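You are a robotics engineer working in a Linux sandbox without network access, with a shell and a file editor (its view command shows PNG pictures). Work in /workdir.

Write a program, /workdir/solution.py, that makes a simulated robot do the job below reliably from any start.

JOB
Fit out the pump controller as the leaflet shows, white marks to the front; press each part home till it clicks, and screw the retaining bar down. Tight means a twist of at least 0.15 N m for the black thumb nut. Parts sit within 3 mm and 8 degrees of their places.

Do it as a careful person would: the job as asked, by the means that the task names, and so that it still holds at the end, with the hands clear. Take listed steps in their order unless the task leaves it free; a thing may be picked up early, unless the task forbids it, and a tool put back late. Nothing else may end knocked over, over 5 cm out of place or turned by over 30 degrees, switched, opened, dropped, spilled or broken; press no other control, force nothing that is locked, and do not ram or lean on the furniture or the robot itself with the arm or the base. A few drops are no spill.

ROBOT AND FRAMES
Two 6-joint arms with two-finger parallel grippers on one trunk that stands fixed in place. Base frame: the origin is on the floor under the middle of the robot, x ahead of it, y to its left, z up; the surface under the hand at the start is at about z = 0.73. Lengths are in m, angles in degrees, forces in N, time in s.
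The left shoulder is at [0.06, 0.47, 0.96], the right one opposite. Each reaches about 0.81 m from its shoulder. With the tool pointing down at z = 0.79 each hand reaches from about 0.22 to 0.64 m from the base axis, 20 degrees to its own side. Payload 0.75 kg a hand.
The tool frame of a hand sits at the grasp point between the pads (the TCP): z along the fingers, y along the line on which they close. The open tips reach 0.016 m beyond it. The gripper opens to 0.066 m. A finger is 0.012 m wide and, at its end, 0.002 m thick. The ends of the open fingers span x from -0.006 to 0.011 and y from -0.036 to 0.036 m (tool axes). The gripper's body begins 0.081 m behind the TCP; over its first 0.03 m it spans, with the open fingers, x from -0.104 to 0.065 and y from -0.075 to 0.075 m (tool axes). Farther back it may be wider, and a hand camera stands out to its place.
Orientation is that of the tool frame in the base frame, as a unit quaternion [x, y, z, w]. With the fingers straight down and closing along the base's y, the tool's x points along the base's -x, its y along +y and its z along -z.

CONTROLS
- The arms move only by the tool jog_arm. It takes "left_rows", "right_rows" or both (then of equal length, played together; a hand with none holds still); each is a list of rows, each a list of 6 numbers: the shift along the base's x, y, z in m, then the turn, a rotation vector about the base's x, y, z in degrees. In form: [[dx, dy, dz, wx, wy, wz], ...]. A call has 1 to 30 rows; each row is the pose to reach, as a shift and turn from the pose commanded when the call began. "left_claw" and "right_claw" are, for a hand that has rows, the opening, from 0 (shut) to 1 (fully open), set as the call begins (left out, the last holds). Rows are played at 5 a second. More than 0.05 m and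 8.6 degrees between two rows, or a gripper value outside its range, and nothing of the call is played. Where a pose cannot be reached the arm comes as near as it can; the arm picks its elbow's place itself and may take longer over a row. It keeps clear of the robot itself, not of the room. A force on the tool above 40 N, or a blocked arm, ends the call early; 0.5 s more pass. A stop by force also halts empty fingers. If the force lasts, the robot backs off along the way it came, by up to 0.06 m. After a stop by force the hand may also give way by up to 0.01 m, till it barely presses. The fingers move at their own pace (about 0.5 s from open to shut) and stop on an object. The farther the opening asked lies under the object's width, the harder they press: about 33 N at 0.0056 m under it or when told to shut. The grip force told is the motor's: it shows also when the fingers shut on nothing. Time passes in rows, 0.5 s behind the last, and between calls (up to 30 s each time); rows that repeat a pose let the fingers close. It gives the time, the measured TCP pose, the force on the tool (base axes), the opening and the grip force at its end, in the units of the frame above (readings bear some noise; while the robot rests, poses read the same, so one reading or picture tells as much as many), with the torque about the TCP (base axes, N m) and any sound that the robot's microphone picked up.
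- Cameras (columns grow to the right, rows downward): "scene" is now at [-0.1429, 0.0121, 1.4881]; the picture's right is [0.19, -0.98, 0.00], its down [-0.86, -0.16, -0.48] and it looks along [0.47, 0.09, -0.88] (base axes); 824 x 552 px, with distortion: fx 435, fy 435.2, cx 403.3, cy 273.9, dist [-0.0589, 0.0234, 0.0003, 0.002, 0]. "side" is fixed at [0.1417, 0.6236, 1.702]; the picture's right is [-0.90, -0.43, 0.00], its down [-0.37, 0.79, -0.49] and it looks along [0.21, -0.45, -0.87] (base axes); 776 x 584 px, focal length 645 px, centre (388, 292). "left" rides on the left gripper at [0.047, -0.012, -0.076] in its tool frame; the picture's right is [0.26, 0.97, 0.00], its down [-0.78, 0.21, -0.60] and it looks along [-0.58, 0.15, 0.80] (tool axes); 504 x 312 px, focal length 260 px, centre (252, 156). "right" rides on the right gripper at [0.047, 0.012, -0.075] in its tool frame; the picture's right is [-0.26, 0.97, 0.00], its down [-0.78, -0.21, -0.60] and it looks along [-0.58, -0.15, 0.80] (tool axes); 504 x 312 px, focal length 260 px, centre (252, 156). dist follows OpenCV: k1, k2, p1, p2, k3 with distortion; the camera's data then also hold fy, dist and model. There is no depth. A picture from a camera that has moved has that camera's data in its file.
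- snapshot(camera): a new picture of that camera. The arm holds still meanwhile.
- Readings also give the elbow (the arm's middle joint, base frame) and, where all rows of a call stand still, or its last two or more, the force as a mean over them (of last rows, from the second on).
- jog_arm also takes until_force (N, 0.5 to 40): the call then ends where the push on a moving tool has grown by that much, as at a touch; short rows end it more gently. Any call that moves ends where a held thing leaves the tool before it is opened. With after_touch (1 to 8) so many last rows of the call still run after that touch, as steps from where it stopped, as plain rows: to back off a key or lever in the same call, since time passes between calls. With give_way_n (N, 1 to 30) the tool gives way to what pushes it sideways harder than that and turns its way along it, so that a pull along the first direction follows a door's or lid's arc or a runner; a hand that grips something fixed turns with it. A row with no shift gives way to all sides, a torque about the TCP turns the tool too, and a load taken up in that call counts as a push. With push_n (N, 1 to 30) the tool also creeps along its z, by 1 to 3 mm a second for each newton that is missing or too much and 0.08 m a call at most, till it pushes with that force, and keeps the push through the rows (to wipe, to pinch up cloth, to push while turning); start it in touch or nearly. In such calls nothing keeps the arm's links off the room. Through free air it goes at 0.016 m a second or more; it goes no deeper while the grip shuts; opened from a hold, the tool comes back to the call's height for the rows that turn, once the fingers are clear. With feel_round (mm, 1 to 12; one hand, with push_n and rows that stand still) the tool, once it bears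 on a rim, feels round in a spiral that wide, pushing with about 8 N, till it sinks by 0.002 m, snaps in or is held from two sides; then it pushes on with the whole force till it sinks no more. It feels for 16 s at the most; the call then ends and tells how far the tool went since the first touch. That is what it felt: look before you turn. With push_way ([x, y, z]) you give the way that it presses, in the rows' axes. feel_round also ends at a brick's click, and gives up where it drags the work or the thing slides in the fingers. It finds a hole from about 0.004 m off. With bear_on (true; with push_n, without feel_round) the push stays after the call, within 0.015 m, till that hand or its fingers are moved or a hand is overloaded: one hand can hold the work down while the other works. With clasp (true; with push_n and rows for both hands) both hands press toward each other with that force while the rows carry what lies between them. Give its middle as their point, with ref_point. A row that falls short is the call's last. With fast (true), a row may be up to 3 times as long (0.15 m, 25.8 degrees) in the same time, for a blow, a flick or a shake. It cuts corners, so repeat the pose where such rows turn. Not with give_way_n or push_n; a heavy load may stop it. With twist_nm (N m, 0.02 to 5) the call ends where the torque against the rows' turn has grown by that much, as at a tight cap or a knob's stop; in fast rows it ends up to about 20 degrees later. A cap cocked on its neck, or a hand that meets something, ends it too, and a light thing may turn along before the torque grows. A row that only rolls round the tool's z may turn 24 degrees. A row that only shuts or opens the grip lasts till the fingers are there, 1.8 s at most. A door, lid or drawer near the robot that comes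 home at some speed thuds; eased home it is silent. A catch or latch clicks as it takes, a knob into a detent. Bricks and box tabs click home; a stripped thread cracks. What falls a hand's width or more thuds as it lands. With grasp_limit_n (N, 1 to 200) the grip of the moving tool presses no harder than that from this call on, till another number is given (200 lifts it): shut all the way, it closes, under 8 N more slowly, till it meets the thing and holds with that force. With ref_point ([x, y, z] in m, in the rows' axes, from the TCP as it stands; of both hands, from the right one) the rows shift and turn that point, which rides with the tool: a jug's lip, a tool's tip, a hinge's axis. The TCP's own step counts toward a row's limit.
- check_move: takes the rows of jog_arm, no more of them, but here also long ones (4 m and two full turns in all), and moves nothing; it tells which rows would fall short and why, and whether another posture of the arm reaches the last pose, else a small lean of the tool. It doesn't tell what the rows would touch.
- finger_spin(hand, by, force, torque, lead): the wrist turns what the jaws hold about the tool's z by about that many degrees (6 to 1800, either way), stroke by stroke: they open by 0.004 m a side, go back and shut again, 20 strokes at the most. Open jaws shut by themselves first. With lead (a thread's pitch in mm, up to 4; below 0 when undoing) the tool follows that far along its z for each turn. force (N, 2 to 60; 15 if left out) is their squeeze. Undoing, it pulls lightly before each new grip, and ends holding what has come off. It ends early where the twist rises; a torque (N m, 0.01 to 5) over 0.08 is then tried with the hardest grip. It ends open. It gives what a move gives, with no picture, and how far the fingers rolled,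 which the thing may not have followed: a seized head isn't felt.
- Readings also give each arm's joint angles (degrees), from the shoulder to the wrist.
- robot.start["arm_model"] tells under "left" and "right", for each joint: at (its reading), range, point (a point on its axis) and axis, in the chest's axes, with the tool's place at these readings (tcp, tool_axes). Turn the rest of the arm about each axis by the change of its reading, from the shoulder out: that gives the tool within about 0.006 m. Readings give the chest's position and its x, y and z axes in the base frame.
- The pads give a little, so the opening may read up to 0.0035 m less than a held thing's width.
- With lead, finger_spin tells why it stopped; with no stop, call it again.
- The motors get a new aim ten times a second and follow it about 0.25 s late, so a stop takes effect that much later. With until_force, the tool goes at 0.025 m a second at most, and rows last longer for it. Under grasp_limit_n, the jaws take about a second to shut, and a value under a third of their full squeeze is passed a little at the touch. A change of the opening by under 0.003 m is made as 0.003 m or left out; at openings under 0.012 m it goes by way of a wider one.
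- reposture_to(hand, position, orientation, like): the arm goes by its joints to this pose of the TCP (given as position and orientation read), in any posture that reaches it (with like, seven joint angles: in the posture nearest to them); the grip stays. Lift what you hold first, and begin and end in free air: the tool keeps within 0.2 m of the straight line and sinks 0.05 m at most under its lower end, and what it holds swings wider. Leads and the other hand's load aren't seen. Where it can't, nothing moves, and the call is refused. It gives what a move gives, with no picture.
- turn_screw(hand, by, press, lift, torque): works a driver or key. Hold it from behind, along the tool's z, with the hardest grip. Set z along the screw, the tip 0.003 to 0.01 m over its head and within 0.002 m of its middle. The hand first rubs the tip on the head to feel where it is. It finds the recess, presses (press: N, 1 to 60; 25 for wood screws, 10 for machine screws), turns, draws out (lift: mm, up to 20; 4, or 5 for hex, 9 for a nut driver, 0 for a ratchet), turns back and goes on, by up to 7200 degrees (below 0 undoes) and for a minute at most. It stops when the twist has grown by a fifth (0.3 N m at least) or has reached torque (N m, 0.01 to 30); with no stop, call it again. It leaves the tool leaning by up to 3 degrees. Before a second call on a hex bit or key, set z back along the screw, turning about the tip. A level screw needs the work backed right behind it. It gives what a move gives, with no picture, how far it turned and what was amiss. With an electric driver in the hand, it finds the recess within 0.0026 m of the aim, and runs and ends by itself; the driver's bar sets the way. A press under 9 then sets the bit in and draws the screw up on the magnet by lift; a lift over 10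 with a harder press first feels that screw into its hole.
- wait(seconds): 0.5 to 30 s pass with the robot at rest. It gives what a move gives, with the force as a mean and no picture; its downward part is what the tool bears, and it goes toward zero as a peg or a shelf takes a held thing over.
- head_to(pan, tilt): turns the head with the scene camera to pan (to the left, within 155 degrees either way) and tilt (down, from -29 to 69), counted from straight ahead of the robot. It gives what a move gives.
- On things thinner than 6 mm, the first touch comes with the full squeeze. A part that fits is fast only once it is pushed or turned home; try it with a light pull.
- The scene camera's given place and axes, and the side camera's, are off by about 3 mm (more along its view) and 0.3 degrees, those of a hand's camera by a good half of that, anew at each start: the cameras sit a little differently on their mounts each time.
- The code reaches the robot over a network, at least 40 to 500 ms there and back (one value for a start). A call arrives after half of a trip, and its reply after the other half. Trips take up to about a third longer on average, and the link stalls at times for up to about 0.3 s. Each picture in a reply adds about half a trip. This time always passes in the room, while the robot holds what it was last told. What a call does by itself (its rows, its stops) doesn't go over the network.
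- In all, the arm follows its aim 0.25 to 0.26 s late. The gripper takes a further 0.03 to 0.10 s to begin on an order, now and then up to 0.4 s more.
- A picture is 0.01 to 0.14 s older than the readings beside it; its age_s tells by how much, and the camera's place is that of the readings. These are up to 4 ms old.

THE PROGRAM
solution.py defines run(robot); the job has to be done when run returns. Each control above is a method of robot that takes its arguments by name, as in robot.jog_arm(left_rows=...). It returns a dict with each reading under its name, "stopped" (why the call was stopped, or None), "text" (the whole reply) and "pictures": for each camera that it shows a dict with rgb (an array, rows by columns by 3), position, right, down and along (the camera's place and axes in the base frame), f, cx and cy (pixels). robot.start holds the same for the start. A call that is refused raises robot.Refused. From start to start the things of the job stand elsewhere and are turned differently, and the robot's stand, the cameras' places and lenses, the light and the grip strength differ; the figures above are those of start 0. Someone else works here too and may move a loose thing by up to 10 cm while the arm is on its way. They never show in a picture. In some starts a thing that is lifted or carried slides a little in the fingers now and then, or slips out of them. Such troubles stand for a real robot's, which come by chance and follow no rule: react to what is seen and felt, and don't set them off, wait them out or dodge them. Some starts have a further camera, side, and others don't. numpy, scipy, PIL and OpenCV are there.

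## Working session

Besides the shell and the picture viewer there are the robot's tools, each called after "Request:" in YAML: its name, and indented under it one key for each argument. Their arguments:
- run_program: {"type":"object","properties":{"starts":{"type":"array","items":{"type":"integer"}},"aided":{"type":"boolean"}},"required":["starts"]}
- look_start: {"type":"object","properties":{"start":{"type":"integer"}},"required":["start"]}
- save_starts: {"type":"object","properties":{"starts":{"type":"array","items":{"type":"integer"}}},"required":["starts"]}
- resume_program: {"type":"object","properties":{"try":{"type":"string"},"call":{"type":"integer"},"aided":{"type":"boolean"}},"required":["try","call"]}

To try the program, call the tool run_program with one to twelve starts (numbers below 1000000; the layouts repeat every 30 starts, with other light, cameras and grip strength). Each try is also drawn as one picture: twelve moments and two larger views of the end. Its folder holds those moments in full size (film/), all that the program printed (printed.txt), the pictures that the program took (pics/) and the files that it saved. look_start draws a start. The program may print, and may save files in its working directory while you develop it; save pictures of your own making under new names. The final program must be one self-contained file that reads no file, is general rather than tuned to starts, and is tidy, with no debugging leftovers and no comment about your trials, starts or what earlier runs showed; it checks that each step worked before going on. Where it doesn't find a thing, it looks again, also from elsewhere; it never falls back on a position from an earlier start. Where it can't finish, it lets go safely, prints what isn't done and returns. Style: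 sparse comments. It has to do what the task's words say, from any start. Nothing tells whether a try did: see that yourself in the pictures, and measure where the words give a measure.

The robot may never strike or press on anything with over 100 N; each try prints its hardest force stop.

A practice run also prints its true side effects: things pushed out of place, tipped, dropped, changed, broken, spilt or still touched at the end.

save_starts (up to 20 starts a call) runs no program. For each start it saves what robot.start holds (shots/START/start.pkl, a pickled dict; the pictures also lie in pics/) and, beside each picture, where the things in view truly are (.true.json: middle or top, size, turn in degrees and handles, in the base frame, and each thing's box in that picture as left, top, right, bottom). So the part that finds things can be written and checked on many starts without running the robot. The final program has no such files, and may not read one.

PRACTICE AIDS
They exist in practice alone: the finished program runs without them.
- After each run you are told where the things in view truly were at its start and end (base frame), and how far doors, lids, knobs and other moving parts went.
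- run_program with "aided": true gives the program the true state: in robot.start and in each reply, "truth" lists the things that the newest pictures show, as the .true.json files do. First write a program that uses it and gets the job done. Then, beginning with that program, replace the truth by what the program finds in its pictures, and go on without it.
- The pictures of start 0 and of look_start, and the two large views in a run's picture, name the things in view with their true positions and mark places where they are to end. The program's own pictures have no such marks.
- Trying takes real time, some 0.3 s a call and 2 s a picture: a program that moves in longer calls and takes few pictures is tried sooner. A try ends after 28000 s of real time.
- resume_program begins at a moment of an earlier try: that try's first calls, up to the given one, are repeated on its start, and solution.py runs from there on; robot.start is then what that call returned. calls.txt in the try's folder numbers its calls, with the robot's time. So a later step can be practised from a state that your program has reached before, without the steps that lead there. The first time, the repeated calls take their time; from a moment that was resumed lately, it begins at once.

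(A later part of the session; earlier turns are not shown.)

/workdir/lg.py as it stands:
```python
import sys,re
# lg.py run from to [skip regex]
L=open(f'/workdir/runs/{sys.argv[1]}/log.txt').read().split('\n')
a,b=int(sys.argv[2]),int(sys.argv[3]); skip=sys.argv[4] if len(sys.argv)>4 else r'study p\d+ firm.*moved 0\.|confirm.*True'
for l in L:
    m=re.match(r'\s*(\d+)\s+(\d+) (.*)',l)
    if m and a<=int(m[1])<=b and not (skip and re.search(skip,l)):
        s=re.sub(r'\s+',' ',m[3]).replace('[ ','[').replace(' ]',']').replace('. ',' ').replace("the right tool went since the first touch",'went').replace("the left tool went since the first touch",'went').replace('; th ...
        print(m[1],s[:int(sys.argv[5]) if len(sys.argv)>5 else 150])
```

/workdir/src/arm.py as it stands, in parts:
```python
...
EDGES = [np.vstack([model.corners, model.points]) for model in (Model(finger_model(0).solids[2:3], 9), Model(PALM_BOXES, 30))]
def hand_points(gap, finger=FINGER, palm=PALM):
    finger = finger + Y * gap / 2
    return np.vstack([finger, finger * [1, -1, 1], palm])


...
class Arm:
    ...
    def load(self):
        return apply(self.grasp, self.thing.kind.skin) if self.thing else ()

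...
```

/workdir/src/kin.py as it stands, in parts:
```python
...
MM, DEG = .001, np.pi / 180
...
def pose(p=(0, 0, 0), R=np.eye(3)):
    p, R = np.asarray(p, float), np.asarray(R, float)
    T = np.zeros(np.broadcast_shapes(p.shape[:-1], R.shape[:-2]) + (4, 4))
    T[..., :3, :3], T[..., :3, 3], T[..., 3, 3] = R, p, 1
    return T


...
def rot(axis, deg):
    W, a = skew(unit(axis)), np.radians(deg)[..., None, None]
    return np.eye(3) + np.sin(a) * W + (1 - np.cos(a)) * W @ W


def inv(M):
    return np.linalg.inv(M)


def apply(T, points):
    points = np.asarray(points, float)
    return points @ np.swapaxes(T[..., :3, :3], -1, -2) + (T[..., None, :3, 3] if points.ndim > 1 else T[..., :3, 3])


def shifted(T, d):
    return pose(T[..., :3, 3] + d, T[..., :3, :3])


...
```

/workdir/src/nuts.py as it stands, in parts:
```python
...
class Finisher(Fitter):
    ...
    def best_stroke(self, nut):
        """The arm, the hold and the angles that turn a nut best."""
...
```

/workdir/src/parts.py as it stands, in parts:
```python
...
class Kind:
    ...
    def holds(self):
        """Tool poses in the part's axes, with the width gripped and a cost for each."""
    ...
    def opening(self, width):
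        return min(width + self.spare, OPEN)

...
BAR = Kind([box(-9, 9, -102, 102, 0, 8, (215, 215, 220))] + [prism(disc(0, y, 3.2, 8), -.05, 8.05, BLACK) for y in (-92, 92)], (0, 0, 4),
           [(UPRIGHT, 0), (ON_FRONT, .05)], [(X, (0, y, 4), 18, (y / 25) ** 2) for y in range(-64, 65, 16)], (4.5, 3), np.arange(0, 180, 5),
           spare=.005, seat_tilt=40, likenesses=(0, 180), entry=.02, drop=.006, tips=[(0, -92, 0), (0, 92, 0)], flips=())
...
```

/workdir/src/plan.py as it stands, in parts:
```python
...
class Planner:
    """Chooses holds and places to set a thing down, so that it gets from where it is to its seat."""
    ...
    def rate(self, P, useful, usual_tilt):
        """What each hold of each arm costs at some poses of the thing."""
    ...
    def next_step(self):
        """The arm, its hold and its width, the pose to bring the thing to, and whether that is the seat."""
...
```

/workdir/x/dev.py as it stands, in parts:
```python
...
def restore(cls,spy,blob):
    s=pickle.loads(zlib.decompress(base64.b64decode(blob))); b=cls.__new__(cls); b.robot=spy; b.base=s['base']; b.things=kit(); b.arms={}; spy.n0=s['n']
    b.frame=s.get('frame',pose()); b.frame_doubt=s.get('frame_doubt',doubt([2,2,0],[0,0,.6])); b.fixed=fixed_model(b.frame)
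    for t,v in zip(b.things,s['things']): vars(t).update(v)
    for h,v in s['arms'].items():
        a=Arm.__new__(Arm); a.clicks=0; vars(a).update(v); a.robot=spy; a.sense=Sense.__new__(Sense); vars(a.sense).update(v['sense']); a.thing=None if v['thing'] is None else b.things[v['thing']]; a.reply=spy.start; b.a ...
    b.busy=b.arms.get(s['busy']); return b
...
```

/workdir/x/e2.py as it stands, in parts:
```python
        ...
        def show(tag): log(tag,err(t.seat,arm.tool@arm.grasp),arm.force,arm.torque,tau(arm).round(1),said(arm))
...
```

Request:
run_program:
  starts: [0,1,14,10]

```text
start 0: the program ran to its end; ended at 314 s after 189 calls; force stops 0; side effects: none; picture: runs/033_start0/film.png
truly, at the start (base frame, m): retaining bar middle [0.287, 0.41, 0.756], turned -90.0 degrees; red plug-in card middle [0.417, 0.364, 0.793], turned -90.0 degrees; yellow plug-in card middle [0.417, 0.499, 0.793], turned -90.0 degrees; blue plug-in card middle [0.417, 0.411, 0.793], turned 90.0 degrees; black plug-in card middle [0.417, 0.319, 0.793], turned -90.0 degrees; orange plug-in card middle [0.417, 0.454, 0.793], turned -90.0 degrees; supply module middle [0.32, -0.301, 0.76], turned -42.0 degrees; amber relay middle [0.338, -0.108, 0.75], turned 18.0 degrees; amber relay middle [0.241, -0.135, 0.75], turned -10.0 degrees; green terminal plug middle [0.292, -0.118, 0.748], turned 179.0 degrees; grey terminal plug middle [0.305, -0.164, 0.748], turned 92.0 degrees; black thumb nut middle [0.254, -0.039, 0.747], turned 102.0 degrees; black thumb nut middle [0.263, 0.069, 0.747], turned 46.0 degrees; controller frame middle [0.392, 0.1, 0.807], turned -90.0 degrees; controller kit board middle [0.362, 0.1, 0.745], turned -90.0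 degrees; controller leaflet middle [0.707, 0.328, 0.863], turned -90.0 degrees
truly, at the end (base frame, m): retaining bar middle [0.429, 0.165, 0.859], turned -90.0 degrees; red plug-in card middle [0.417, 0.363, 0.793], turned -90.0 degrees; yellow plug-in card middle [0.417, 0.498, 0.793], turned -90.0 degrees; blue plug-in card middle [0.417, 0.412, 0.793], turned 90.0 degrees; black plug-in card middle [0.417, 0.318, 0.793], turned -90.0 degrees; orange plug-in card middle [0.417, 0.453, 0.793], turned -90.0 degrees; supply module middle [0.32, -0.301, 0.76], turned -41.0 degrees; amber relay middle [0.338, -0.108, 0.75], turned 18.0 degrees; amber relay middle [0.241, -0.135, 0.75], turned -10.0 degrees; green terminal plug middle [0.292, -0.118, 0.748], turned 179.0 degrees; grey terminal plug middle [0.305, -0.164, 0.748], turned 92.0 degrees; black thumb nut middle [0.254, -0.039, 0.747], turned 102.0 degrees; black thumb nut middle [0.263, 0.069, 0.747], turned 46.0 degrees; controller frame middle [0.392, 0.1, 0.807], turned -90.0 degrees; controller kit board middle [0.362, 0.1, 0.745], turned -90.0 degrees; controller leaflet middle [0.707, 0.328, 0.863], turned -90.0 degrees
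189 calls 548 s

start 1: the program ran to its end; ended at 247 s after 163 calls; force stops 0; side effects: rack nut1 is still touched; picture: runs/033_start1/film.png
truly, at the start (base frame, m): retaining bar middle [0.387, 0.31, 0.756], turned -90.0 degrees; red plug-in card middle [0.517, 0.264, 0.793], turned -90.0 degrees; yellow plug-in card middle [0.517, 0.399, 0.793], turned -90.0 degrees; blue plug-in card middle [0.517, 0.311, 0.793], turned 90.0 degrees; black plug-in card middle [0.517, 0.219, 0.793], turned -90.0 degrees; orange plug-in card middle [0.517, 0.354, 0.793], turned -90.0 degrees; supply module middle [0.472, -0.413, 0.76], turned 73.0 degrees; amber relay middle [0.389, -0.328, 0.75], turned -80.0 degrees; amber relay middle [0.504, -0.234, 0.75], turned 171.0 degrees; green terminal plug middle [0.352, -0.019, 0.748], turned -84.0 degrees; grey terminal plug middle [0.545, -0.33, 0.748], turned -169.0 degrees; black thumb nut middle [0.366, -0.177, 0.747], turned -131.0 degrees; black thumb nut middle [0.435, -0.25, 0.747], turned -130.0 degrees; controller frame middle [0.492, 0.0, 0.807], turned -90.0 degrees; controller kit board middle [0.462, 0.0, 0.745], turned -90.0 degrees
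truly, at the end (base frame, m): retaining bar middle [0.53, 0.064, 0.859], turned 90.0 degrees; red plug-in card middle [0.517, 0.264, 0.793], turned -90.0 degrees; yellow plug-in card middle [0.517, 0.399, 0.793], turned -90.0 degrees; blue plug-in card middle [0.517, 0.311, 0.793], turned 90.0 degrees; black plug-in card middle [0.517, 0.219, 0.793], turned -90.0 degrees; orange plug-in card middle [0.517, 0.354, 0.793], turned -90.0 degrees; supply module middle [0.472, -0.413, 0.76], turned 71.0 degrees; amber relay middle [0.389, -0.328, 0.75], turned -80.0 degrees; amber relay middle [0.504, -0.234, 0.75], turned 171.0 degrees; green terminal plug middle [0.352, -0.019, 0.748], turned -84.0 degrees; grey terminal plug middle [0.545, -0.33, 0.748], turned -169.0 degrees; black thumb nut middle [0.366, -0.177, 0.747], turned -131.0 degrees; black thumb nut middle [0.436, -0.249, 0.776], turned -130.0 degrees; controller frame middle [0.492, 0.0, 0.807], turned -90.0 degrees; controller kit board middle [0.462, 0.0, 0.745], turned -90.0 degrees; yellow measuring lead middle [0.762, -0.472, 0.732]
163 calls 485 s

start 14: the program ran to its end; ended at 848 s after 428 calls; force stops 0; side effects: none; picture: runs/033_start14/film.png
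truly, at the start (base frame, m): retaining bar middle [0.287, 0.51, 0.756], turned -90.0 degrees; red plug-in card middle [0.417, 0.464, 0.793], turned -90.0 degrees; yellow plug-in card middle [0.417, 0.599, 0.793], turned -90.0 degrees; blue plug-in card middle [0.417, 0.511, 0.793], turned 90.0 degrees; black plug-in card middle [0.417, 0.419, 0.793], turned -90.0 degrees; orange plug-in card middle [0.417, 0.554, 0.793], turned -90.0 degrees; supply module middle [0.521, -0.164, 0.76], turned 19.0 degrees; amber relay middle [0.243, 0.06, 0.75], turned 96.0 degrees; amber relay middle [0.42, -0.076, 0.75], turned 25.0 degrees; green terminal plug middle [0.271, 0.001, 0.748], turned 29.0 degrees; grey terminal plug middle [0.298, -0.091, 0.748], turned 40.0 degrees; black thumb nut middle [0.354, -0.06, 0.747], turned 69.0 degrees; black thumb nut middle [0.436, -0.003, 0.747], turned -154.0 degrees; controller frame middle [0.392, 0.2, 0.807], turned -90.0 degrees; controller kit board middle [0.362, 0.2, 0.745], turned -90.0 degrees
truly, at the end (base frame, m): retaining bar middle [0.427, 0.266, 0.859], turned -89.0 degrees; red plug-in card middle [0.417, 0.463, 0.793], turned -90.0 degrees; yellow plug-in card middle [0.417, 0.598, 0.793], turned -90.0 degrees; blue plug-in card middle [0.417, 0.512, 0.793], turned 90.0 degrees; black plug-in card middle [0.417, 0.418, 0.793], turned -90.0 degrees; orange plug-in card middle [0.417, 0.553, 0.793], turned -90.0 degrees; supply module middle [0.521, -0.164, 0.76], turned 19.0 degrees; amber relay middle [0.243, 0.061, 0.75], turned 96.0 degrees; amber relay middle [0.42, -0.076, 0.75], turned 25.0 degrees; green terminal plug middle [0.272, 0.001, 0.748], turned 29.0 degrees; grey terminal plug middle [0.299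, -0.091, 0.748], turned 40.0 degrees; black thumb nut middle [0.429, 0.173, 0.87], turned 46.0 degrees; black thumb nut middle [0.427, 0.357, 0.87], turned -161.0 degrees; controller frame middle [0.391, 0.201, 0.807], turned -89.0 degrees; controller kit board middle [0.362, 0.2, 0.745], turned -90.0 degrees; controller leaflet middle [0.707, 0.428, 0.863], turned -90.0 degrees
428 calls 1580 s

start 10: the program ran to its end; ended at 966 s after 499 calls; force stops 0; side effects: none; picture: runs/033_start10/film.png
truly, at the start (base frame, m): retaining bar middle [0.337, 0.31, 0.756], turned -90.0 degrees; red plug-in card middle [0.467, 0.264, 0.793], turned -90.0 degrees; yellow plug-in card middle [0.467, 0.399, 0.793], turned -90.0 degrees; blue plug-in card middle [0.467, 0.311, 0.793], turned 90.0 degrees; black plug-in card middle [0.467, 0.219, 0.793], turned -90.0 degrees; orange plug-in card middle [0.467, 0.354, 0.793], turned -90.0 degrees; supply module middle [0.566, -0.398, 0.76], turned -63.0 degrees; amber relay middle [0.333, -0.334, 0.75], turned -87.0 degrees; amber relay middle [0.455, -0.282, 0.75], turned -1.0 degrees; green terminal plug middle [0.308, -0.035, 0.748], turned -177.0 degrees; grey terminal plug middle [0.395, -0.29, 0.748], turned -12.0 degrees; black thumb nut middle [0.367, -0.238, 0.747], turned 178.0 degrees; black thumb nut middle [0.328, -0.213, 0.747], turned 165.0 degrees; controller frame middle [0.442, 0.0, 0.807], turned -90.0 degrees; controller kit board middle [0.412, 0.0, 0.745], turned -90.0 degrees
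truly, at the end (base frame, m): retaining bar middle [0.456, 0.077, 0.859], turned 97.0 degrees; red plug-in card middle [0.467, 0.263, 0.793], turned -90.0 degrees; yellow plug-in card middle [0.467, 0.398, 0.793], turned -90.0 degrees; blue plug-in card middle [0.467, 0.312, 0.793], turned 90.0 degrees; black plug-in card middle [0.467, 0.218, 0.793], turned -90.0 degrees; orange plug-in card middle [0.467, 0.353, 0.793], turned -90.0 degrees; supply module middle [0.566, -0.398, 0.76], turned -63.0 degrees; amber relay middle [0.333, -0.334, 0.75], turned -87.0 degrees; amber relay middle [0.455, -0.282, 0.75], turned -1.0 degrees; green terminal plug middle [0.308, -0.035, 0.748], turned -177.0 degrees; grey terminal plug middle [0.395, -0.289, 0.748], turned -12.0 degrees; black thumb nut middle [0.446, 0.168, 0.87], turned 166.0 degrees; black thumb nut middle [0.467, -0.015, 0.87], turned 41.0 degrees; controller frame middle [0.426, 0.009, 0.807], turned -83.0 degrees; controller kit board middle [0.412, 0.0, 0.745], turned -90.0 degrees; controller leaflet middle [0.757, 0.228, 0.863], turned -90.0 degrees
499 calls 1882 s
```

```bash
cd /workdir; for s in 0 1 14 10; do echo == $s; grep -E "TRIAL|CRASH|FAILED| IN " runs/033_start$s/log.txt | sed -E 's/ +/ /g' | cut -c1-400; done
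```

```text
== 0
 48 154 TRIAL retaining feel [0.1 1.3] h0 12.58 f 2.20 h1 12.58 h2 12.25 [-0.3 -0.3 12.2 0. 0.1 -0.3] dt 0.00
 59 194 TRIAL retaining rub [ 0.4 -1.3] h0 18.59 f 11.50 h1 16.41 h2 11.89 [-1. -1.2 9.7 -1.3 0. -0.4] dt 6.40
 71 225 TRIAL retaining feel [1.2 0.5] h0 15.55 f 2.70 h1 15.55 h2 14.13 [-1.1 -1.6 12.7 -0.9 -0. -0.4] dt 0.00
 87 270 TRIAL retaining rub [ 1.2 -0.5] h0 18.58 f 5.80 h1 19.00 h2 15.24 [ 1.5 -1.5 14.8 -0.3 -0.1 0.9] dt 6.10
 99 297 TRIAL retaining feel [-1.1 0.7] h0 15.51 f 4.10 h1 15.51 h2 15.32 [ 0.1 -1.5 15.1 -0.2 0.1 -0.5] dt 0.00
 110 336 TRIAL retaining rub [ 1.3 -0.3] h0 18.78 f 10.10 h1 18.96 h2 15.13 [ 0.9 -1.6 14.4 -0.5 -0.1 0.4] dt 6.30
 131 392 IN False [ 1. 0.1 18.5 1.8 -0.4 0.1] 21.44
 154 465 IN True [-0.9 0.7 6. 0.1 0. -0.2] 6.23
 189 548 FAILED no free way for the left arm
== 1
 37 145 TRIAL retaining feel [-1.3 -0.3] h0 15.58 f 2.20 h1 15.58 h2 10.68 [-0.1 1.2 10.5 0.1 -0.1 0. ] dt 0.00
 55 193 TRIAL retaining rub [0.6 1.2] h0 19.81 f 5.60 h1 15.75 h2 17.27 [ 0.9 0.5 15.9 0.9 -0. 0.1] dt 6.50
 73 229 TRIAL retaining feel [1.2 0.5] h0 16.42 f 2.70 h1 16.42 h2 14.15 [ 0.6 0.5 12.8 0.8 -0. 0.3] dt 0.00
 89 258 TRIAL retaining rub [0.3 1.3] h0 15.74 f 1.40 h1 15.74 h2 10.94 [ 0. 1.1 10.8 0.1 0.1 0.1] dt 0.00
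 106 291 TRIAL retaining feel [-1.3 -0.3] h0 15.37 f 1.60 h1 15.37 h2 13.63 [-0.4 1. 13.6 0. -0.3 -0.2] dt 0.00
 122 323 TRIAL retaining rub [-1.3 -0.3] h0 15.08 f 2.30 h1 15.08 h2 15.19 [ 2.2 -0.3 14.4 -0.5 -0.3 0.3] dt 0.00
 145 383 IN True [ 0.7 1.1 4.6 0.3 -0.1 0.1] 5.05
 163 485 FAILED no way was found to bring the left thumb nut to its place
== 14
 28 117 TRIAL retaining feel [-0. 1.3] h0 14.74 f 2.60 h1 14.74 h2 11.08 [ 1.1 0.8 10.4 0.4 0. 0.2] dt 0.00
 43 146 TRIAL retaining rub [ 0.5 -1.2] h0 17.04 f 2.30 h1 17.04 h2 12.23 [ 1.2 -0.6 11.8 -0.3 -0.1 0.1] dt 0.00
 59 201 TRIAL retaining feel [0.6 1.1] h0 20.53 f 11.90 h1 0.78 h2 11.65 [-0.3 -0.7 10.1 1. -0.1 0. ] dt 10.10
 74 246 TRIAL retaining rub [-1.3 -0.3] h0 20.61 f 11.00 h1 17.79 h2 18.17 [ 0.2 -1.4 12.9 3.3 -0.7 0.1] dt 6.50
 92 311 TRIAL retaining feel [-0.4 1.2] h0 20.89 f 11.60 h1 1.74 h2 14.55 [ 0.4 -1.3 12.7 1.2 -0.3 -0.3] dt 11.50
 107 344 TRIAL retaining rub [ 1. -0.9] h0 16.68 f 2.70 h1 16.68 h2 13.14 [ 0. -1.3 11.9 0.8 0.2 0.1] dt 0.00
 129 405 IN True [ 0.2 -1.3 5.7 0.2 -0. -0.1] 6.00
 153 475 TRIAL left thum feel [ 0.9 -0.9] h0 12.62 f 9.80 h1 5.26 h2 5.34 [ 0.3 0.2 5.3 -0. -0.3 0.2] dt 6.80
 168 530 TRIAL left thum rub [ 0.2 -1.3] h0 12.70 f 12.20 h1 12.39 h2 12.88 [ 5.3 -2.1 12.9 -0.4 -0.9 0.1] dt 6.20
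 185 585 TRIAL left thum feel [ 1. -0.8] h0 12.32 f 11.90 h1 5.10 h2 5.20 [ 0.6 0.2 5.2 0. -0.3 -0.1] dt 6.50
 200 635 TRIAL left thum rub [ 0.8 -1. ] h0 12.58 f 14.30 h1 12.60 h2 12.68 [ 5.5 -1.6 12.7 -0.4 -1.1 0.4] dt 6.50
 216 670 TRIAL left thum feel [-1.3 -0.3] h0 9.11 f 2.80 h1 9.11 h2 5.41 [ 0.5 0.2 5.4 0.2 -0.2 -0.4] dt 0.00
 232 718 TRIAL left thum rub [-0.1 1.3] h0 12.52 f 11.90 h1 8.73 h2 5.06 [ 0.4 0.3 5.1 0.1 -0. -0.4] dt 6.30
 250 763 IN True [-0.7 0. 5. -0. 0. -0.1]
 351 1218 IN True [-0.3 0.1 4.8 0.1 -0.1 -0. ]
== 10
 36 156 TRIAL retaining feel [1.1 0.7] h0 18.86 f 0.90 h1 0.61 h2 6.22 [-1.6 -0.7 2.6 2.3 0.9 -0.1] dt 18.40
 54 212 TRIAL retaining rub [-0.2 -1.3] h0 19.74 f 5.00 h1 17.94 h2 14.98 [ 0.4 -1.7 14. 0.6 0.3 -0.3] dt 6.20
 70 242 TRIAL retaining feel [ 1.3 -0.2] h0 17.43 f 2.30 h1 17.43 h2 13.68 [-0.6 -1.4 13.5 0.1 0.2 -0.3] dt 0.00
 78 274 TRIAL retaining rub [-0.5 -1.2] h0 19.82 f 6.10 h1 17.42 h2 14.38 [-0.3 -1.3 13.2 0.7 0.3 -0.2] dt 6.40
 89 312 TRIAL retaining feel [0.7 1.1] h0 20.06 f 5.50 h1 6.94 h2 21.19 [-0.5 -1.5 11.9 5.8 0.4 -0.2] dt 5.10
 106 361 TRIAL retaining rub [-1. -0.8] h0 21.93 f 4.90 h1 20.30 h2 17.65 [ 2.2 -2.3 16.6 -0.6 0.1 0.6] dt 7.40
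 121 413 IN True [-0.4 -1.5 5.5 0.5 0.3 -0.1] 6.25
 173 591 TRIAL left thum feel [ 1.2 -0.5] h0 11.87 f 8.00 h1 4.10 h2 4.15 [-0.5 0.8 4.1 0.3 0.5 0. ] dt 9.60
 191 650 TRIAL left thum rub [-0.2 1.3] h0 4.95 f -2.40 h1 4.95 h2 4.73 [ 0.4 0.4 4.7 0.6 0.8 -0.6] dt 0.00
 209 710 TRIAL left thum feel [-0.4 1.3] h0 5.36 f -7.80 h1 5.36 h2 5.19 [ 0.3 0.3 5.2 1.4 1.5 -0.6] dt 0.00
 219 757 TRIAL left thum rub [ 0.6 -1.1] h0 12.81 f 10.20 h1 12.85 h2 12.93 [ 3.1 -3.5 12.9 -0.4 -0.6 0.3] dt 6.40
 229 792 TRIAL left thum feel [ 1.2 -0.5] h0 12.95 f 9.00 h1 5.29 h2 5.52 [-0.1 0.3 5.5 2.7 2. -0.5] dt 6.00
 242 836 TRIAL left thum rub [ 0.6 -1.1] h0 13.13 f 12.30 h1 13.21 h2 13.17 [ 3.5 -3.2 13.2 -0.7 -0.7 -0.5] dt 6.40
 250 858 IN True [-0.1 0.4 5.5 -0. 0.1 -0.1]
 359 1326 IN True [ 0.8 -1.3 4.2 0. 0.1 -0.4]
```

```bash
cd /workdir && for s in 14 10; do echo == $s; python lg.py 033_start$s 250 999 'study|frame|stopped|confirm|plan|lined|point|look' 118 | awk '/STROKE/ && /None/ {next} {print}' | sed -E 's/turned //; s/left thumb nut|right thumb nut//; s/stopped in row/row/' | cut -c1-112 | awk '{ if ($2=="rise") printf "%s h=%s(%s) ", $1,$4,$5; else print }' ; done
```

```text
== 14
250  IN True [-0.7 0 5 -0 0 -0.1]
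253 stroke left 0.00 144.00 -180.00
255 h=4.18(0.68) 258  [-0.2 0 2.1 -0 0.2 -17.7] [-5.1 1.4 3.3] tw 0.04 21.10 17.90 
259  [-0.4 0.1 1.8 -0.1 0 -179.6] [7 -3 -4.2] tw 0.07 21.10 18.80 
263 h=3.66(0.62) 266  [0.3 -0.3 2.7 -0.1 0.1 -17.7] [-7.8 1.7 0.8] tw 0.11 21.10 17.80 
267  [-0.6 -0.1 2.3 -0.1 0 -179.8] [5.6 -3.4 -3.5] tw 0.08 21.10 16.80 
271 h=2.57(0.61) 274  [0.4 -0 0.7 -0 -0 -17.9] [-5.8 1.3 -2.5] tw 0.05 21.80 18.60 
275  [-1.1 0 0.1 0.3 0 179.9] [7.1 -2.7 -2.8] tw -0.00 21.60 18.70 
279 h=2.16(0.61) 282  [-0.3 0.3 2.5 -0.1 0.1 -17.7] [-4.3 1.9 5.3] tw 0.06 22.30 19.30 
283  [0.4 -0 1.8 0.2 0.1 -179.7] [6.4 -1.6 -0.9] tw 0.03 22.10 19.30 
287 h=1.46(0.58) 290  [-0.2 -0 1.6 -0 0.1 -17.6] [-7.1 2.7 1.4] tw -0.00 22.60 19.10 
291  [-0.4 -0.1 0.8 0.1 -0 -179.7] [5.1 -3 -0.8] tw 0.04 22.60 19.80 
295 h=0.77(0.59) 298  [-0.3 0.2 0.2 -0 0.2 -17.5] [-7.5 2.7 0.8] tw 0.07 22.30 19.50 
299  [0.2 -0.3 -0.1 0.1 -0 -179.8] [6.7 -2.2 -1.5] tw 0.03 22.30 19.50 
303 h=0.03(0.58) 306  [-0.5 0.3 -0.3 0 0.1 -18.] [-7.3 2 1.8] tw 0.09 21.40 18.30 
311 h=0(0.64) 318 h=0(0.60) 326 h=0(0.65) 343 picked True 22.30 33.10
351  IN True [-0.3 0.1 4.8 0.1 -0.1 -0.]
354 stroke left 0.00 126.00 -204.00
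356 h=3.90(0.66) 359  [0.4 -1.2 3.8 -0.1 0 -36.1] [-1.1 0.9 4.6] tw 0.01 22.10 32.90 
360  [-0.8 -0.7 3.2 -0.2 0.1 156.3] [6.8 -5.8 -3.3] tw 0.04 22.10 33.30 
364 h=3.11(0.58) 367  [0.6 -1.4 3.3 -0.2 -0.1 -35.8] [-4 4.1 1.1] tw 0.04 20.60 32.50 
368  [-1 -0.4 2.7 -0.1 0.1 155.9] [1.2 -2.1 -5.5] tw 0.07 20.60 33.00 
372 h=2.92(0.56) 375  [-0.2 -1.2 2.8 -0 0.1 -35.8] [-1.9 2.6 5.4] tw 0.05 22.10 32.70 
376  [-0.3 -1.2 2.4 -0.2 0.1 156.1] [3.3 -4.9 -0.1] tw 0.07 22.10 33.20 
380 h=1.78(0.53) 383  [-0.6 -0.9 1.3 -0.1 -0 -35.9] [-4.4 2.7 2.7] tw 0.08 22.10 33.20 
384  [0 -1.2 1 -0.3 0.2 155.9] [6.9 -7.5 -2.7] tw 0.05 22.10 33.30 
388 h=1.22(0.55) 391  [0.2 -1.2 1.2 -0.3 -0.3 -36.2] [-5 3.6 -0.8] tw -0.01 20.90 33.30 
392  [-1.1 -0.7 0.7 -0.2 0.1 156.] [2.9 -3.6 0.] tw 0.02 20.90 33.10 
396 h=0.41(0.56) 399  [0.1 -1.2 0.6 -0.1 -0.3 -35.8] [-3.1 2.3 0.7] tw 0.01 22.10 32.80 
400  [-0.8 -1 0.2 -0.1 0.1 155.9] [4.3 -3.2 -4.5] tw 0.03 22.10 33.00 
404 h=0(0.57) 407  [-0.3 -1.1 0.3 -0.2 -0.1 -35.8] [-5 5 2.] tw 0.01 22.10 33.00 
411 h=0(0.58) 418 h=0(0.61) 428 h=0.23(0.67) == 10
250  IN True [-0.1 0.4 5.5 -0 0.1 -0.1]
253 stroke left 0.00 120.00 -204.00
255 h=4.00(0.61) 258  [0.9 -0.2 0.9 0.2 0 -41.8] [-0.8 1.4 -1.] tw 0.04 22.00 18.20 
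259  [-1.4 1 0.7 0.3 -0.2 156.] [5.7 -5.2 -5.2] tw 0.03 21.70 18.20 
263 h=2.84(0.54) 266  [-0.2 0.4 3.5 0 0.1 -42.] [-7.2 6.2 0.] tw 0.08 22.40 19.10 
267  [-0.7 0.7 2.8 -0.1 -0.2 156.1] [2.9 -2.9 -0.8] tw 0.02 22.40 18.60 
271 h=2.28(0.49) 274  [-0.8 1 1.7 0.3 0.4 -42.1] [-4.3 4.1 1.] tw 0.03 22.40 19.30 
275  [0.4 0.6 1.1 -0.1 -0.1 156.1] [3.7 -3.3 -0.8] tw -0.00 22.40 19.20 
279 h=1.57(0.52) 282  [-0.6 0.9 2.2 0 0.3 -41.7] [-10.4 8.5 1.3] tw 0.04 22.40 19.10 
283  [0.2 0.5 1.6 -0.4 -0.1 156.] [5.1 -4.9 0.7] tw 0.05 22.00 19.10 
287 h=0.89(0.51) 291  [0.2 0.1 0.3 -0 0.1 -42.] [-5.8 5.1 0.4] tw 0.04 21.30 18.60 
292  [-0.7 0.8 -0.1 -0 -0.3 156.] [3 -3.7 0.] tw 0.05 21.30 18.50 
296 h=0(0.51) 299  [-0 0.6 -1.1 0 -0 -41.8] [-6.7 5.9 1.5] tw 0.04 21.30 17.70 
300  [-0.4 0.7 -1.6 0.3 -0.2 156.] [5.1 -5.1 -0.2] tw 0.07 21.30 17.70 
304 h=0(0.51) 307  [0.3 0.5 -0 0.2 0 -42.] [-5.5 5.6 2.4] tw 0.04 21.70 19.70 
312 h=0(0.54) 319 h=0(0.59) 323  [3.9 -6.3 0.8 -0.4 -1.6 -42.2] [5.1 -4.6 0.3] tw -0.02 6.80 19.90 
329 h=1.20(0.62) 340 picked True 22.00 33.20
359  IN True [0.8 -1.3 4.2 0 0.1 -0.4]
362 stroke right 30.00 108.00 -24.00
365 h=4.99(0.58) 369  [1.3 -0.8 4.8 0.2 -0.2 -24.] [-5.5 -11.7 -0.3] tw -0.09 21.30 33.20 
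372 h=4.41(0.58) 376  [0.6 -0.3 5.6 0.4 -0.2 -24.2] [-8.4 -12.7 1.9] tw -0.13 20.90 32.50 
379 h=4.23(0.59) 382  [0.8 -0.8 6.1 -0 -0.2 -24.2] [-7.3 -11.4 3.] tw 0.01 20.90 32.50 
385 h=4.00(0.57) 389  [1.2 -0.6 2.9 -0.1 -0.2 -24.2] [-9.3 -14.5 0.4] tw -0.03 20.90 33.00 
392 h=3.73(0.56) 396  [-0.1 -0.3 2.1 -0.2 -0.1 -24.5] [-6.6 -8.8 1.6] tw -0.04 20.90 33.00 
399 h=3.34(0.57) 402  [1.4 -0.6 3.4 0.3 -0.2 -24.4] [-7.8 -13 0.3] tw -0.08 20.90 33.20 
405 h=2.98(0.53) 408  [1.8 -1.1 2.9 -0.2 -0.3 -23.7] [-7 -11.8 0.6] tw 0.12 20.90 33.00 
411 h=2.79(0.57) 414  [1.7 -0.9 4.1 0 -0.4 -24.4] [-7 -12.5 2.3] tw -0.04 20.90 32.70 
417 h=2.57(0.56) 420  [1.1 -0.6 3.5 0 -0.2 -24.3] [-7.7 -14.1 3.3] tw 0.00 20.90 33.30 
423 h=2.10(0.54) 426  [0.3 -0.3 0.5 0.2 -0.2 -24.5] [-7.1 -12.8 0.5] tw -0.06 20.90 33.00 
429 h=1.67(0.62) 432  [0.8 -0.3 0.2 0.1 0.1 -24.4] [-7.7 -14.6 0.8] tw -0.13 20.90 32.60 
435 h=1.61(0.59) 438  [2 -1 1.9 0.3 -0.3 -24.6] [-6.1 -11.7 1.5] tw -0.10 20.90 33.10 
441 h=1.23(0.61) 445  [0.8 -0.2 0.1 0.2 -0.1 -24.] [-8 -13.9 0.2] tw -0.04 20.90 33.20 
448 h=0.73(0.60) 453  [1.8 -0.7 2.3 0.3 -0.2 -24.] [-7 -12.7 2.3] tw 0.08 20.90 33.10 
456 h=0.39(0.59) 459  [1.5 -0.7 2.5 0.2 -0.3 -24.1] [-5.5 -8.6 4.8] tw 0.05 20.90 32.60 
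462 h=0.23(0.58) 465  [0.7 -0.4 -1.7 0 0.1 -24.2] [-8 -12.7 1.1] tw -0.11 20.90 33.10 
468 h=0.10(0.57) 474 h=0(0.53) 479  [1.3 -0.8 -2.3 -0.6 0.1 -23.] [-5.5 -12.6 -0.8] tw 0.17 20.90 33.60 
482 h=0.06(0.60) 489 h=0.00(0.50) 499 h=None(0.28) 
```

```bash
cd /workdir && python lg.py 033_start0 154 999 'frame' 150 | tail -12;  python lg.py 033_start1 145 999 'frame' 150 | tail -12; python pv.py 3 1 0 033_start1 $(python - <<'E'
import pickle
R=pickle.load(open('/workdir/runs/033_start1/dev.pkl','rb')); n=len(R['pics']); print(f'{n-3}-{n}')
E
)
```

```text
186 NO ROUTE
187 BACK OFF no free way for the left arm
187 plan retaining bar 1200 10.69 L w18 c1.6 5>5(seat)
187 NO ROUTE
188 BACK OFF no free way for the left arm
188 plan retaining bar 1200 12.69 L w18 c1.6 5>5(seat)
188 NO ROUTE
189 BACK OFF no free way for the left arm
189 plan retaining bar 1200 14.69 L w18 c1.6 5>5(seat)
189 NO ROUTE
189 FAILED no free way for the left arm
189 ## point end
145  study p49 firm 0.73 0.02 0.73 moved 0.18 gap 17.0 [0.7 1.1 4.6 0.3 -0.1 0.1]
145  IN True [0.7 1.1 4.6 0.3 -0.1 0.1] 5.05
147 ## point released
149  rise p50 retaining bar 0 0.81 [0.3 0.1 -0.8 1 0.2 0.3]
149 ## point done retaining bar
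156  confirm p53 left thumb nut True 0.79 0.56 1.07 [-56.5 -250.4 7.2] up [-0 -0 1.]
156 plan left thumb nut 1200 10.17 R w23 c0.0 0>0(-164,11 up) L w23 c0.0 5>5(seat)
158  confirm p54 left thumb nut True 0.72 0.88 1.16 [-56.7 -250.4 7.] up [0 0 1.]
163  study p55 LOOSE 0.63 2.66 0.76 moved 0.78 [1 0.5 -1.4 1 -2.1 0.2] gap 22.1 
163 picked True 22.10 33.30
163 FAILED no way was found to bring the left thumb nut to its place
163 ## point end
```

```bash
cd /workdir && python lg.py 033_start14 300 332 'xxx' 175 | sed -E 's/stopped in row/row/' | grep -v "stopped row"; python lg.py 033_start10 466 499 'xxx' 175 | sed -E 's/stopped in row/row/' | grep -v "stopped row"; python lg.py 033_start0 150 186 'frame' 130 | head -24
```

```text
303  frame 0.56 1689 0.21 [-1.3 0.4 0.6] 0.38
303  rise p98 left thumb nut 0.03 0.58 [-0 0.1 0 -0.2 0.2 -0.]
306  turned [-0.5 0.3 -0.3 0 0.1 -18.] [-7.3 2 1.8] tw 0.09 21.40 18.30 
307  turned [-0.2 0.7 -0.5 -0.1 0.1 -89.4] [-0.8 0.3 -0.1] tw -0.11 21.10 17.80 ['row 11 (left hand): the torque grew by the amount asked']
307 STROKE 22 234.00 row 11 (left hand): the torque grew by the amount asked
311  frame 0.58 1800 0.13 [-1.4 0.4 0.6] 0.41
311  rise p99 left thumb nut 0 0.64 [0 0.1 -0.5 -0 0.1 0.]
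315  turned [0.1 -1 -0.1 -0.4 0.2 129.8] [3.3 -0.5 1.1] tw 0.01 21.40 18.30 ['row 4 (left hand): the torque grew by the amount asked']
315 STROKE 22 12.00 row 4 (left hand): the torque grew by the amount asked
318  frame 0.57 1701 0.16 [-1.3 0.4 0.6] 0.40
318  rise p100 left thumb nut 0 0.60 [-0 0.2 -0.4 -0.5 0 -0.]
321  turned [3.3 -0.4 3.1 -0.7 0.9 -9.1] [6 -0.9 0.3] tw -0.09 21.40 17.80 ['row 22 (left hand): the torque grew by the amount asked']
321 STROKE 22 156.00 row 22 (left hand): the torque grew by the amount asked
326  frame 0.59 1968 0.22 [-1.7 0.4 0.6] 0.49
326  rise p101 left thumb nut 0 0.65 [-0.1 0.3 -0.4 -0.1 0.6 0.]
326 ## point done left thumb nut
329  frame 0.70 2289 4.87 [-1.8 0.6 0.6] 0.29
468  frame 0.63 1719 1.29 [-15.2 8.6 6.9] 0.22
468  rise p122 right thumb nut 0.10 0.57 [0.1 0 0.1 -0.6 0.2 0.]
471  turned [-1 -0.1 0.8 0.4 0.2 78.1] [-6.3 -4.2 -0.3] tw -0.10 20.90 32.90 ['row 5 (right hand): the torque grew by the amount asked']
471 STROKE 200 30.00 row 5 (right hand): the torque grew by the amount asked
474  frame 0.64 1506 0.33 [-15.2 8.6 6.9] 0.25
474  rise p123 right thumb nut 0 0.53 [-0.1 -0.1 -0 -0.6 0.3 -0.]
479  turned [1.3 -0.8 -2.3 -0.6 0.1 -23.] [-5.5 -12.6 -0.8] tw 0.17 20.90 33.60 
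479 STROKE 200 132.00 None
482  frame 0.63 1890 1.49 [-15 8.6 6.9] 0.22
482  rise p124 right thumb nut 0.06 0.60 [0.2 0.1 0.1 -0.5 -0.1 -0.]
486  turned [-1.5 0.7 -0.8 -0.6 -0.2 106.5] [-10.8 -9.2 0.6] tw -0.15 21.70 33.50 ['row 2 (right hand): the torque grew by the amount asked']
486 STROKE 200 0.00 row 2 (right hand): the torque grew by the amount asked
489  frame 0.65 1503 0.27 [-15 8.8 6.9] 0.25
489  rise p125 right thumb nut 0.00 0.50 [0 0 0 -0.5 0.2 0.]
494  turned [-1.3 -0.9 -2.4 -0.6 0 55.1] [-6.7 -4.6 -3.2] tw -0.19 20.90 32.90 ['row 10 (right hand): the torque grew by the amount asked']
494 STROKE 200 54.00 row 10 (right hand): the torque grew by the amount asked
499  frame 0.24 1353 12.00 [-15 8.8 6.9] 2.02
499  frame 0.23 1305 5.45 [-15 8.8 6.9] 6.33
499  look p126 False 0.15 1704 2.06
499  rise p126 right thumb nut None 0.28 [-0.3 -1.2 0.8 -0.2 0.5 0.]
499 ## point done right thumb nut
499 ## point end
152  study p53 firm 0.79 0.32 0.80 moved 0.59 gap 17.1 [-0.5 1 13.3 0.2 -0.2 -0.1]
154  study p54 firm 0.83 0.28 0.84 moved 0.36 gap 17.1 [-0.9 0.7 6 0.1 0 -0.2]
154  IN True [-0.9 0.7 6 0.1 0 -0.2] 6.23
156 ## point released
158  rise p55 retaining bar 2.59 0.77 [-0.1 0.1 2.6 1.9 -0.7 -0.1]
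169 POKED 0
170  rise p57 retaining bar 3.68 0.70 [0.1 0.1 3.7 2.3 -0.4 -0.4]
170  confirm p57 retaining bar True 0.74 0.86 1.16 [38 69.6 124.7] up [-0 0.01 1.]
170 plan retaining bar 0 0.66 L w18 c0.0 1>0(seat)
172  confirm p58 retaining bar True 0.75 0.88 1.15 [37.8 68.7 130.3] up [0.03 0.08 1.]
179  confirm p59 retaining bar True 0.79 0.77 1.17 [36.2 67.9 130.] up [0.03 0.07 1.]
179 picked False 23.00 0.00
181  confirm p60 retaining bar True 0.85 0.81 1.22 [36.1 66.6 130.] up [0.03 0.07 1.]
181 plan retaining bar 0 1.07 L w18 c0.0 19>15(seat)
183  confirm p61 retaining bar True 0.69 0.93 1.12 [23.1 134.2 28.3] up [0 -0 1.]
183 picked False 50.00 0.00
183 plan retaining bar 1200 9.00 L w18 c6.6 15>15(seat)
185  look p62 False 0.40 1158 0.67
185  confirm p62 retaining bar True 0.33 0.93 0.76 [5.1 153.8 28.4] up [-0 0 1.]
185 picked False 50.00 0.00
185 plan retaining bar 0 6.69 L w18 c1.6 5>5(seat)
185 NO ROUTE
186 BACK OFF no free way for the left arm
186 plan retaining bar 1200 8.69 L w18 c1.6 5>5(seat)
```

```bash
cd /workdir && cat > t6.py <<'E'
from t5 import *
for run in '033_start1','032_start1','032_start12':
    R=load(run); e=R['extra'][0]; b=restore(e[1]); th=b.things[e[2]]
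    P=Planner(b,th); a=P.holder
    print(run,th.name,a and a.hand)
    if a:
        h=inv(a.grasp); print(h[:3,3]/MM, h[:3,2], 'tips',apply(h,hand_points(th.kind.opening(a.width),*EDGES))[:,2].min()/MM)
E
python t6.py; python pv.py 3 1.2 0 033_start10 125-126 033_start0 55-58
```

```text
033_start1 left thumb nut right
[ 2.212  2.484 16.225] [-0.044 -0.028 -0.999] tips 0.8437365501532176
032_start1 left thumb nut None
032_start12 green plug right
[5.862 0.257 2.102] [-0.937  0.002  0.35 ] tips -141.62675659128502
```

View /workdir/v/a.png

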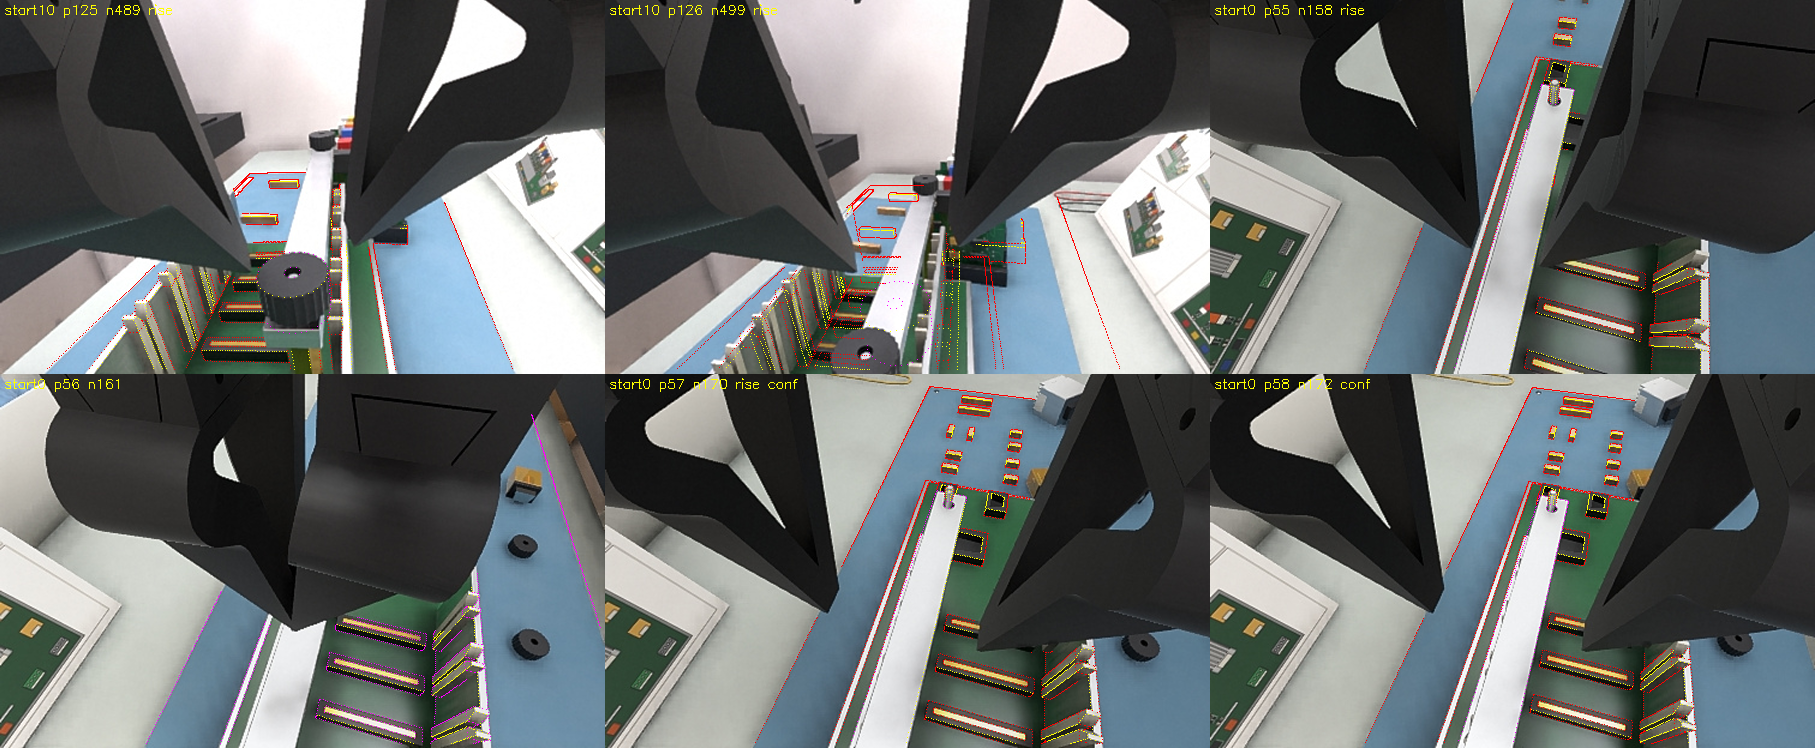

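```bash
cd /workdir && python - <<'E'
from pv import *
for run,n in ('033_start10',499),('032_start4',799),('032_start1',760):
    R=load(run); C=R['calls']
    for k in range(n-4,n):
        name,kw,a=C[k]; h='right' if run.startswith('033') else 'left'
        print(k+1,name,len(kw.get(h+'_rows',[])),a.get('time'),a.get(h+'_position'),a.get(h+'_joint angles'),[l[:150] for l in a['text'].split('\n') if not l.startswith(('time','left_','right_','chest','head','stops so'))])
    d=[d for d in R['pics'] if d['n']==n][0]; print(d['age_s'],d['position'])
E
```

```text
496 jog_arm 9 964.2 [0.4729, -0.0131, 0.8846] [39.5, 62.5, 0.0, 24.4, 26.9, 88.2, -78.3] ["right joints allow a turn about the tool's z of: [250.0, -90.0]"]
497 jog_arm 1 965.0 [0.4737, -0.0125, 0.8864] [39.3, 62.1, 0.0, 25.1, 27.4, 87.5, -78.4] ["right joints allow a turn about the tool's z of: [250.0, -90.0]"]
498 jog_arm 7 965.8 [0.4759, -0.0139, 0.9048] [38.8, 64.6, 0.0, 16.7, 28.3, 92.8, -77.7] ['right hand out of reach, approached as far as the arm can: row 1 (row 1: the arm is stretched; short by 0.009 m and 1.0 degrees)', "right joints allow a turn about the tool's z of: [250.0, -100.0]"]
499 snapshot 0 None None None ['taken']
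0.023 [ 0.503 -0.087  0.945]
796 jog_arm 1 1613.6 [0.4322, 0.0829, 0.8817] [45.7, 40.7, 0.0, 62.3, 1.1, 75.9, 104.2] ["left joints allow a turn about the tool's z of: [280.0, -70.0]"]
797 jog_arm 1 1614.4 [0.4321, 0.083, 0.8818] [45.7, 40.6, 0.0, 62.4, 1.1, 75.9, 104.2] ["left joints allow a turn about the tool's z of: [280.0, -70.0]"]
798 jog_arm 7 1616.4 [0.4319, 0.0846, 0.9201] [45.6, 39.2, 0.0, 57.6, 1.0, 82.7, 104.2] ["left joints allow a turn about the tool's z of: [280.0, -70.0]"]
799 snapshot 0 None None None ['taken']
0.036 [0.419 0.039 0.997]
757 jog_arm 11 1407.8 [0.5239, 0.1601, 0.8784] [35.5, 49.8, 0.0, 46.0, -4.9, 86.5, -159.4] ["left joints allow a turn about the tool's z of: [10.0, -330.0]"]
758 jog_arm 1 1408.9 [0.5276, 0.1584, 0.8788] [35.4, 49.8, 0.0, 45.9, -4.9, 85.6, -160.3] ["left joints allow a turn about the tool's z of: [10.0, -330.0]"]
759 jog_arm 30 1412.8 [0.5281, 0.1389, 0.8814] [36.8, 52.8, 0.0, 39.8, -4.5, 87.8, -62.5] ["left joints allow a turn about the tool's z of: [110.0, -230.0]", 'stopped in row 17 (left hand): the arm was blocked (hand on something outside); the commanded pose is now the measured one']
760 snapshot 0 None None None ['taken']
0.123 [0.52  0.182 0.96 ]
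```

```bash
cd /workdir && cat > t6.py <<'E'
from t5 import *
R=load('032_start3'); e=R['extra'][0]; b=restore(e[1]); th=b.things[e[2]]
BAR.grips=[(X, (0, y, 4), 18, (y / 40) ** 2) for y in range(-96, 97, 8)]
for dx in 0,.006:
  for roll in 0,5,10,15:
    P=Planner(b,th)
    goals=shifted(th.seat,X*dx)@pose(R=rot(Y,-roll))@th.kind.likenesses
    last=P.rate(shifted(goals,Z*(.006 if not roll else .016)),True,40); first=P.rate(th.pose[None],True,50)
    ok=np.argwhere(np.isfinite(last)); both=np.isfinite(last+first)
    print(dx,roll,len(ok),both.sum(),sorted({(int(a),int(round(apply(goals[g]@P.holds[h],[0,0,0])[1]/MM/8)*8),int(round(np.arccos(-(goals[g]@P.holds[h])[2,2])/DEG))) for g,a,h in ok})[:30])
for nut in b.things[-2:]:
    try: a,h,ang=b.best_stroke(nut); print(a.hand,np.arccos(-h[2,2])/DEG,ang[0],ang[-1])
    except Trouble as e: print(e)
    P=Planner(b,nut); 
    try: P.next_step()
    except Trouble: pass
    show(P,nut)
E
python t6.py
```

```text
0 0 0 0 []
0 5 124 26 [(0, 144, 50), (0, 144, 55), (0, 144, 60), (0, 152, 45), (0, 152, 50), (0, 152, 55), (0, 152, 60), (0, 160, 45), (0, 160, 50), (0, 160, 55), (0, 160, 60), (0, 168, 40), (0, 168, 45), (0, 168, 50), (0, 168, 55), (0, 168, 60)]
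0 10 244 114 [(0, 104, 56), (0, 104, 61), (0, 112, 46), (0, 112, 51), (0, 112, 56), (0, 120, 41), (0, 120, 46), (0, 136, 36), (0, 136, 41), (0, 144, 36), (0, 144, 41), (0, 144, 46), (0, 144, 51), (0, 144, 56), (0, 144, 61), (0, 152, 31), (0, 152, 36), (0, 152, 41), (0, 152, 46), (0, 152, 51), (0, 152, 56), (0, 152, 61), (0, 160, 31), (0, 160, 36), (0, 160, 41), (0, 160, 46), (0, 160, 51), (0, 160, 56), (0, 160, 61), (0, 168, 27)]
0 15 388 240 [(0, 72, 52), (0, 72, 56), (0, 80, 47), (0, 80, 52), (0, 88, 42), (0, 104, 38), (0, 104, 42), (0, 104, 47), (0, 104, 52), (0, 104, 56), (0, 112, 33), (0, 112, 38), (0, 112, 42), (0, 112, 47), (0, 112, 52), (0, 120, 33), (0, 120, 38), (0, 120, 42), (0, 136, 29), (0, 136, 33), (0, 136, 38), (0, 136, 47), (0, 136, 52), (0, 136, 56), (0, 136, 61), (0, 144, 25), (0, 144, 29), (0, 144, 33), (0, 144, 38), (0, 144, 42)]
0.006 0 0 0 []
0.006 5 66 6 [(0, 152, 50), (0, 152, 55), (0, 152, 60), (0, 160, 50), (0, 160, 55), (0, 160, 60), (0, 168, 45), (0, 168, 50), (0, 168, 55), (0, 168, 60)]
0.006 10 280 74 [(0, 112, 51), (0, 112, 56), (0, 120, 51), (0, 120, 56), (0, 120, 61), (0, 128, 46), (0, 128, 51), (0, 128, 56), (0, 128, 61), (0, 136, 41), (0, 136, 46), (0, 136, 51), (0, 136, 56), (0, 136, 61), (0, 144, 41), (0, 144, 46), (0, 144, 51), (0, 144, 56), (0, 144, 61), (0, 152, 36), (0, 152, 41), (0, 152, 46), (0, 152, 51), (0, 152, 56), (0, 152, 61), (0, 160, 36), (0, 160, 41), (0, 160, 46), (0, 160, 51), (0, 160, 56)]
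0.006 15 514 255 [(0, 80, 52), (0, 88, 47), (0, 88, 52), (0, 88, 56), (0, 96, 42), (0, 96, 47), (0, 96, 52), (0, 96, 56), (0, 96, 61), (0, 104, 42), (0, 104, 47), (0, 104, 52), (0, 104, 56), (0, 112, 38), (0, 112, 42), (0, 112, 47), (0, 112, 52), (0, 120, 38), (0, 120, 42), (0, 120, 47), (0, 120, 52), (0, 120, 56), (0, 120, 61), (0, 128, 33), (0, 128, 38), (0, 128, 42), (0, 128, 47), (0, 128, 52), (0, 128, 56), (0, 128, 61)]
left 30.00000000000003 18.0 -72.0
left thumb nut 1200 13.2 R w23 c0.0 4>5(-154,-34 up) L w23 c0.0 25>25(seat)
right 50.00000000000001 66.0 18.0
right thumb nut 1200 8.8 R w23 c2.5 45>45(seat)
```

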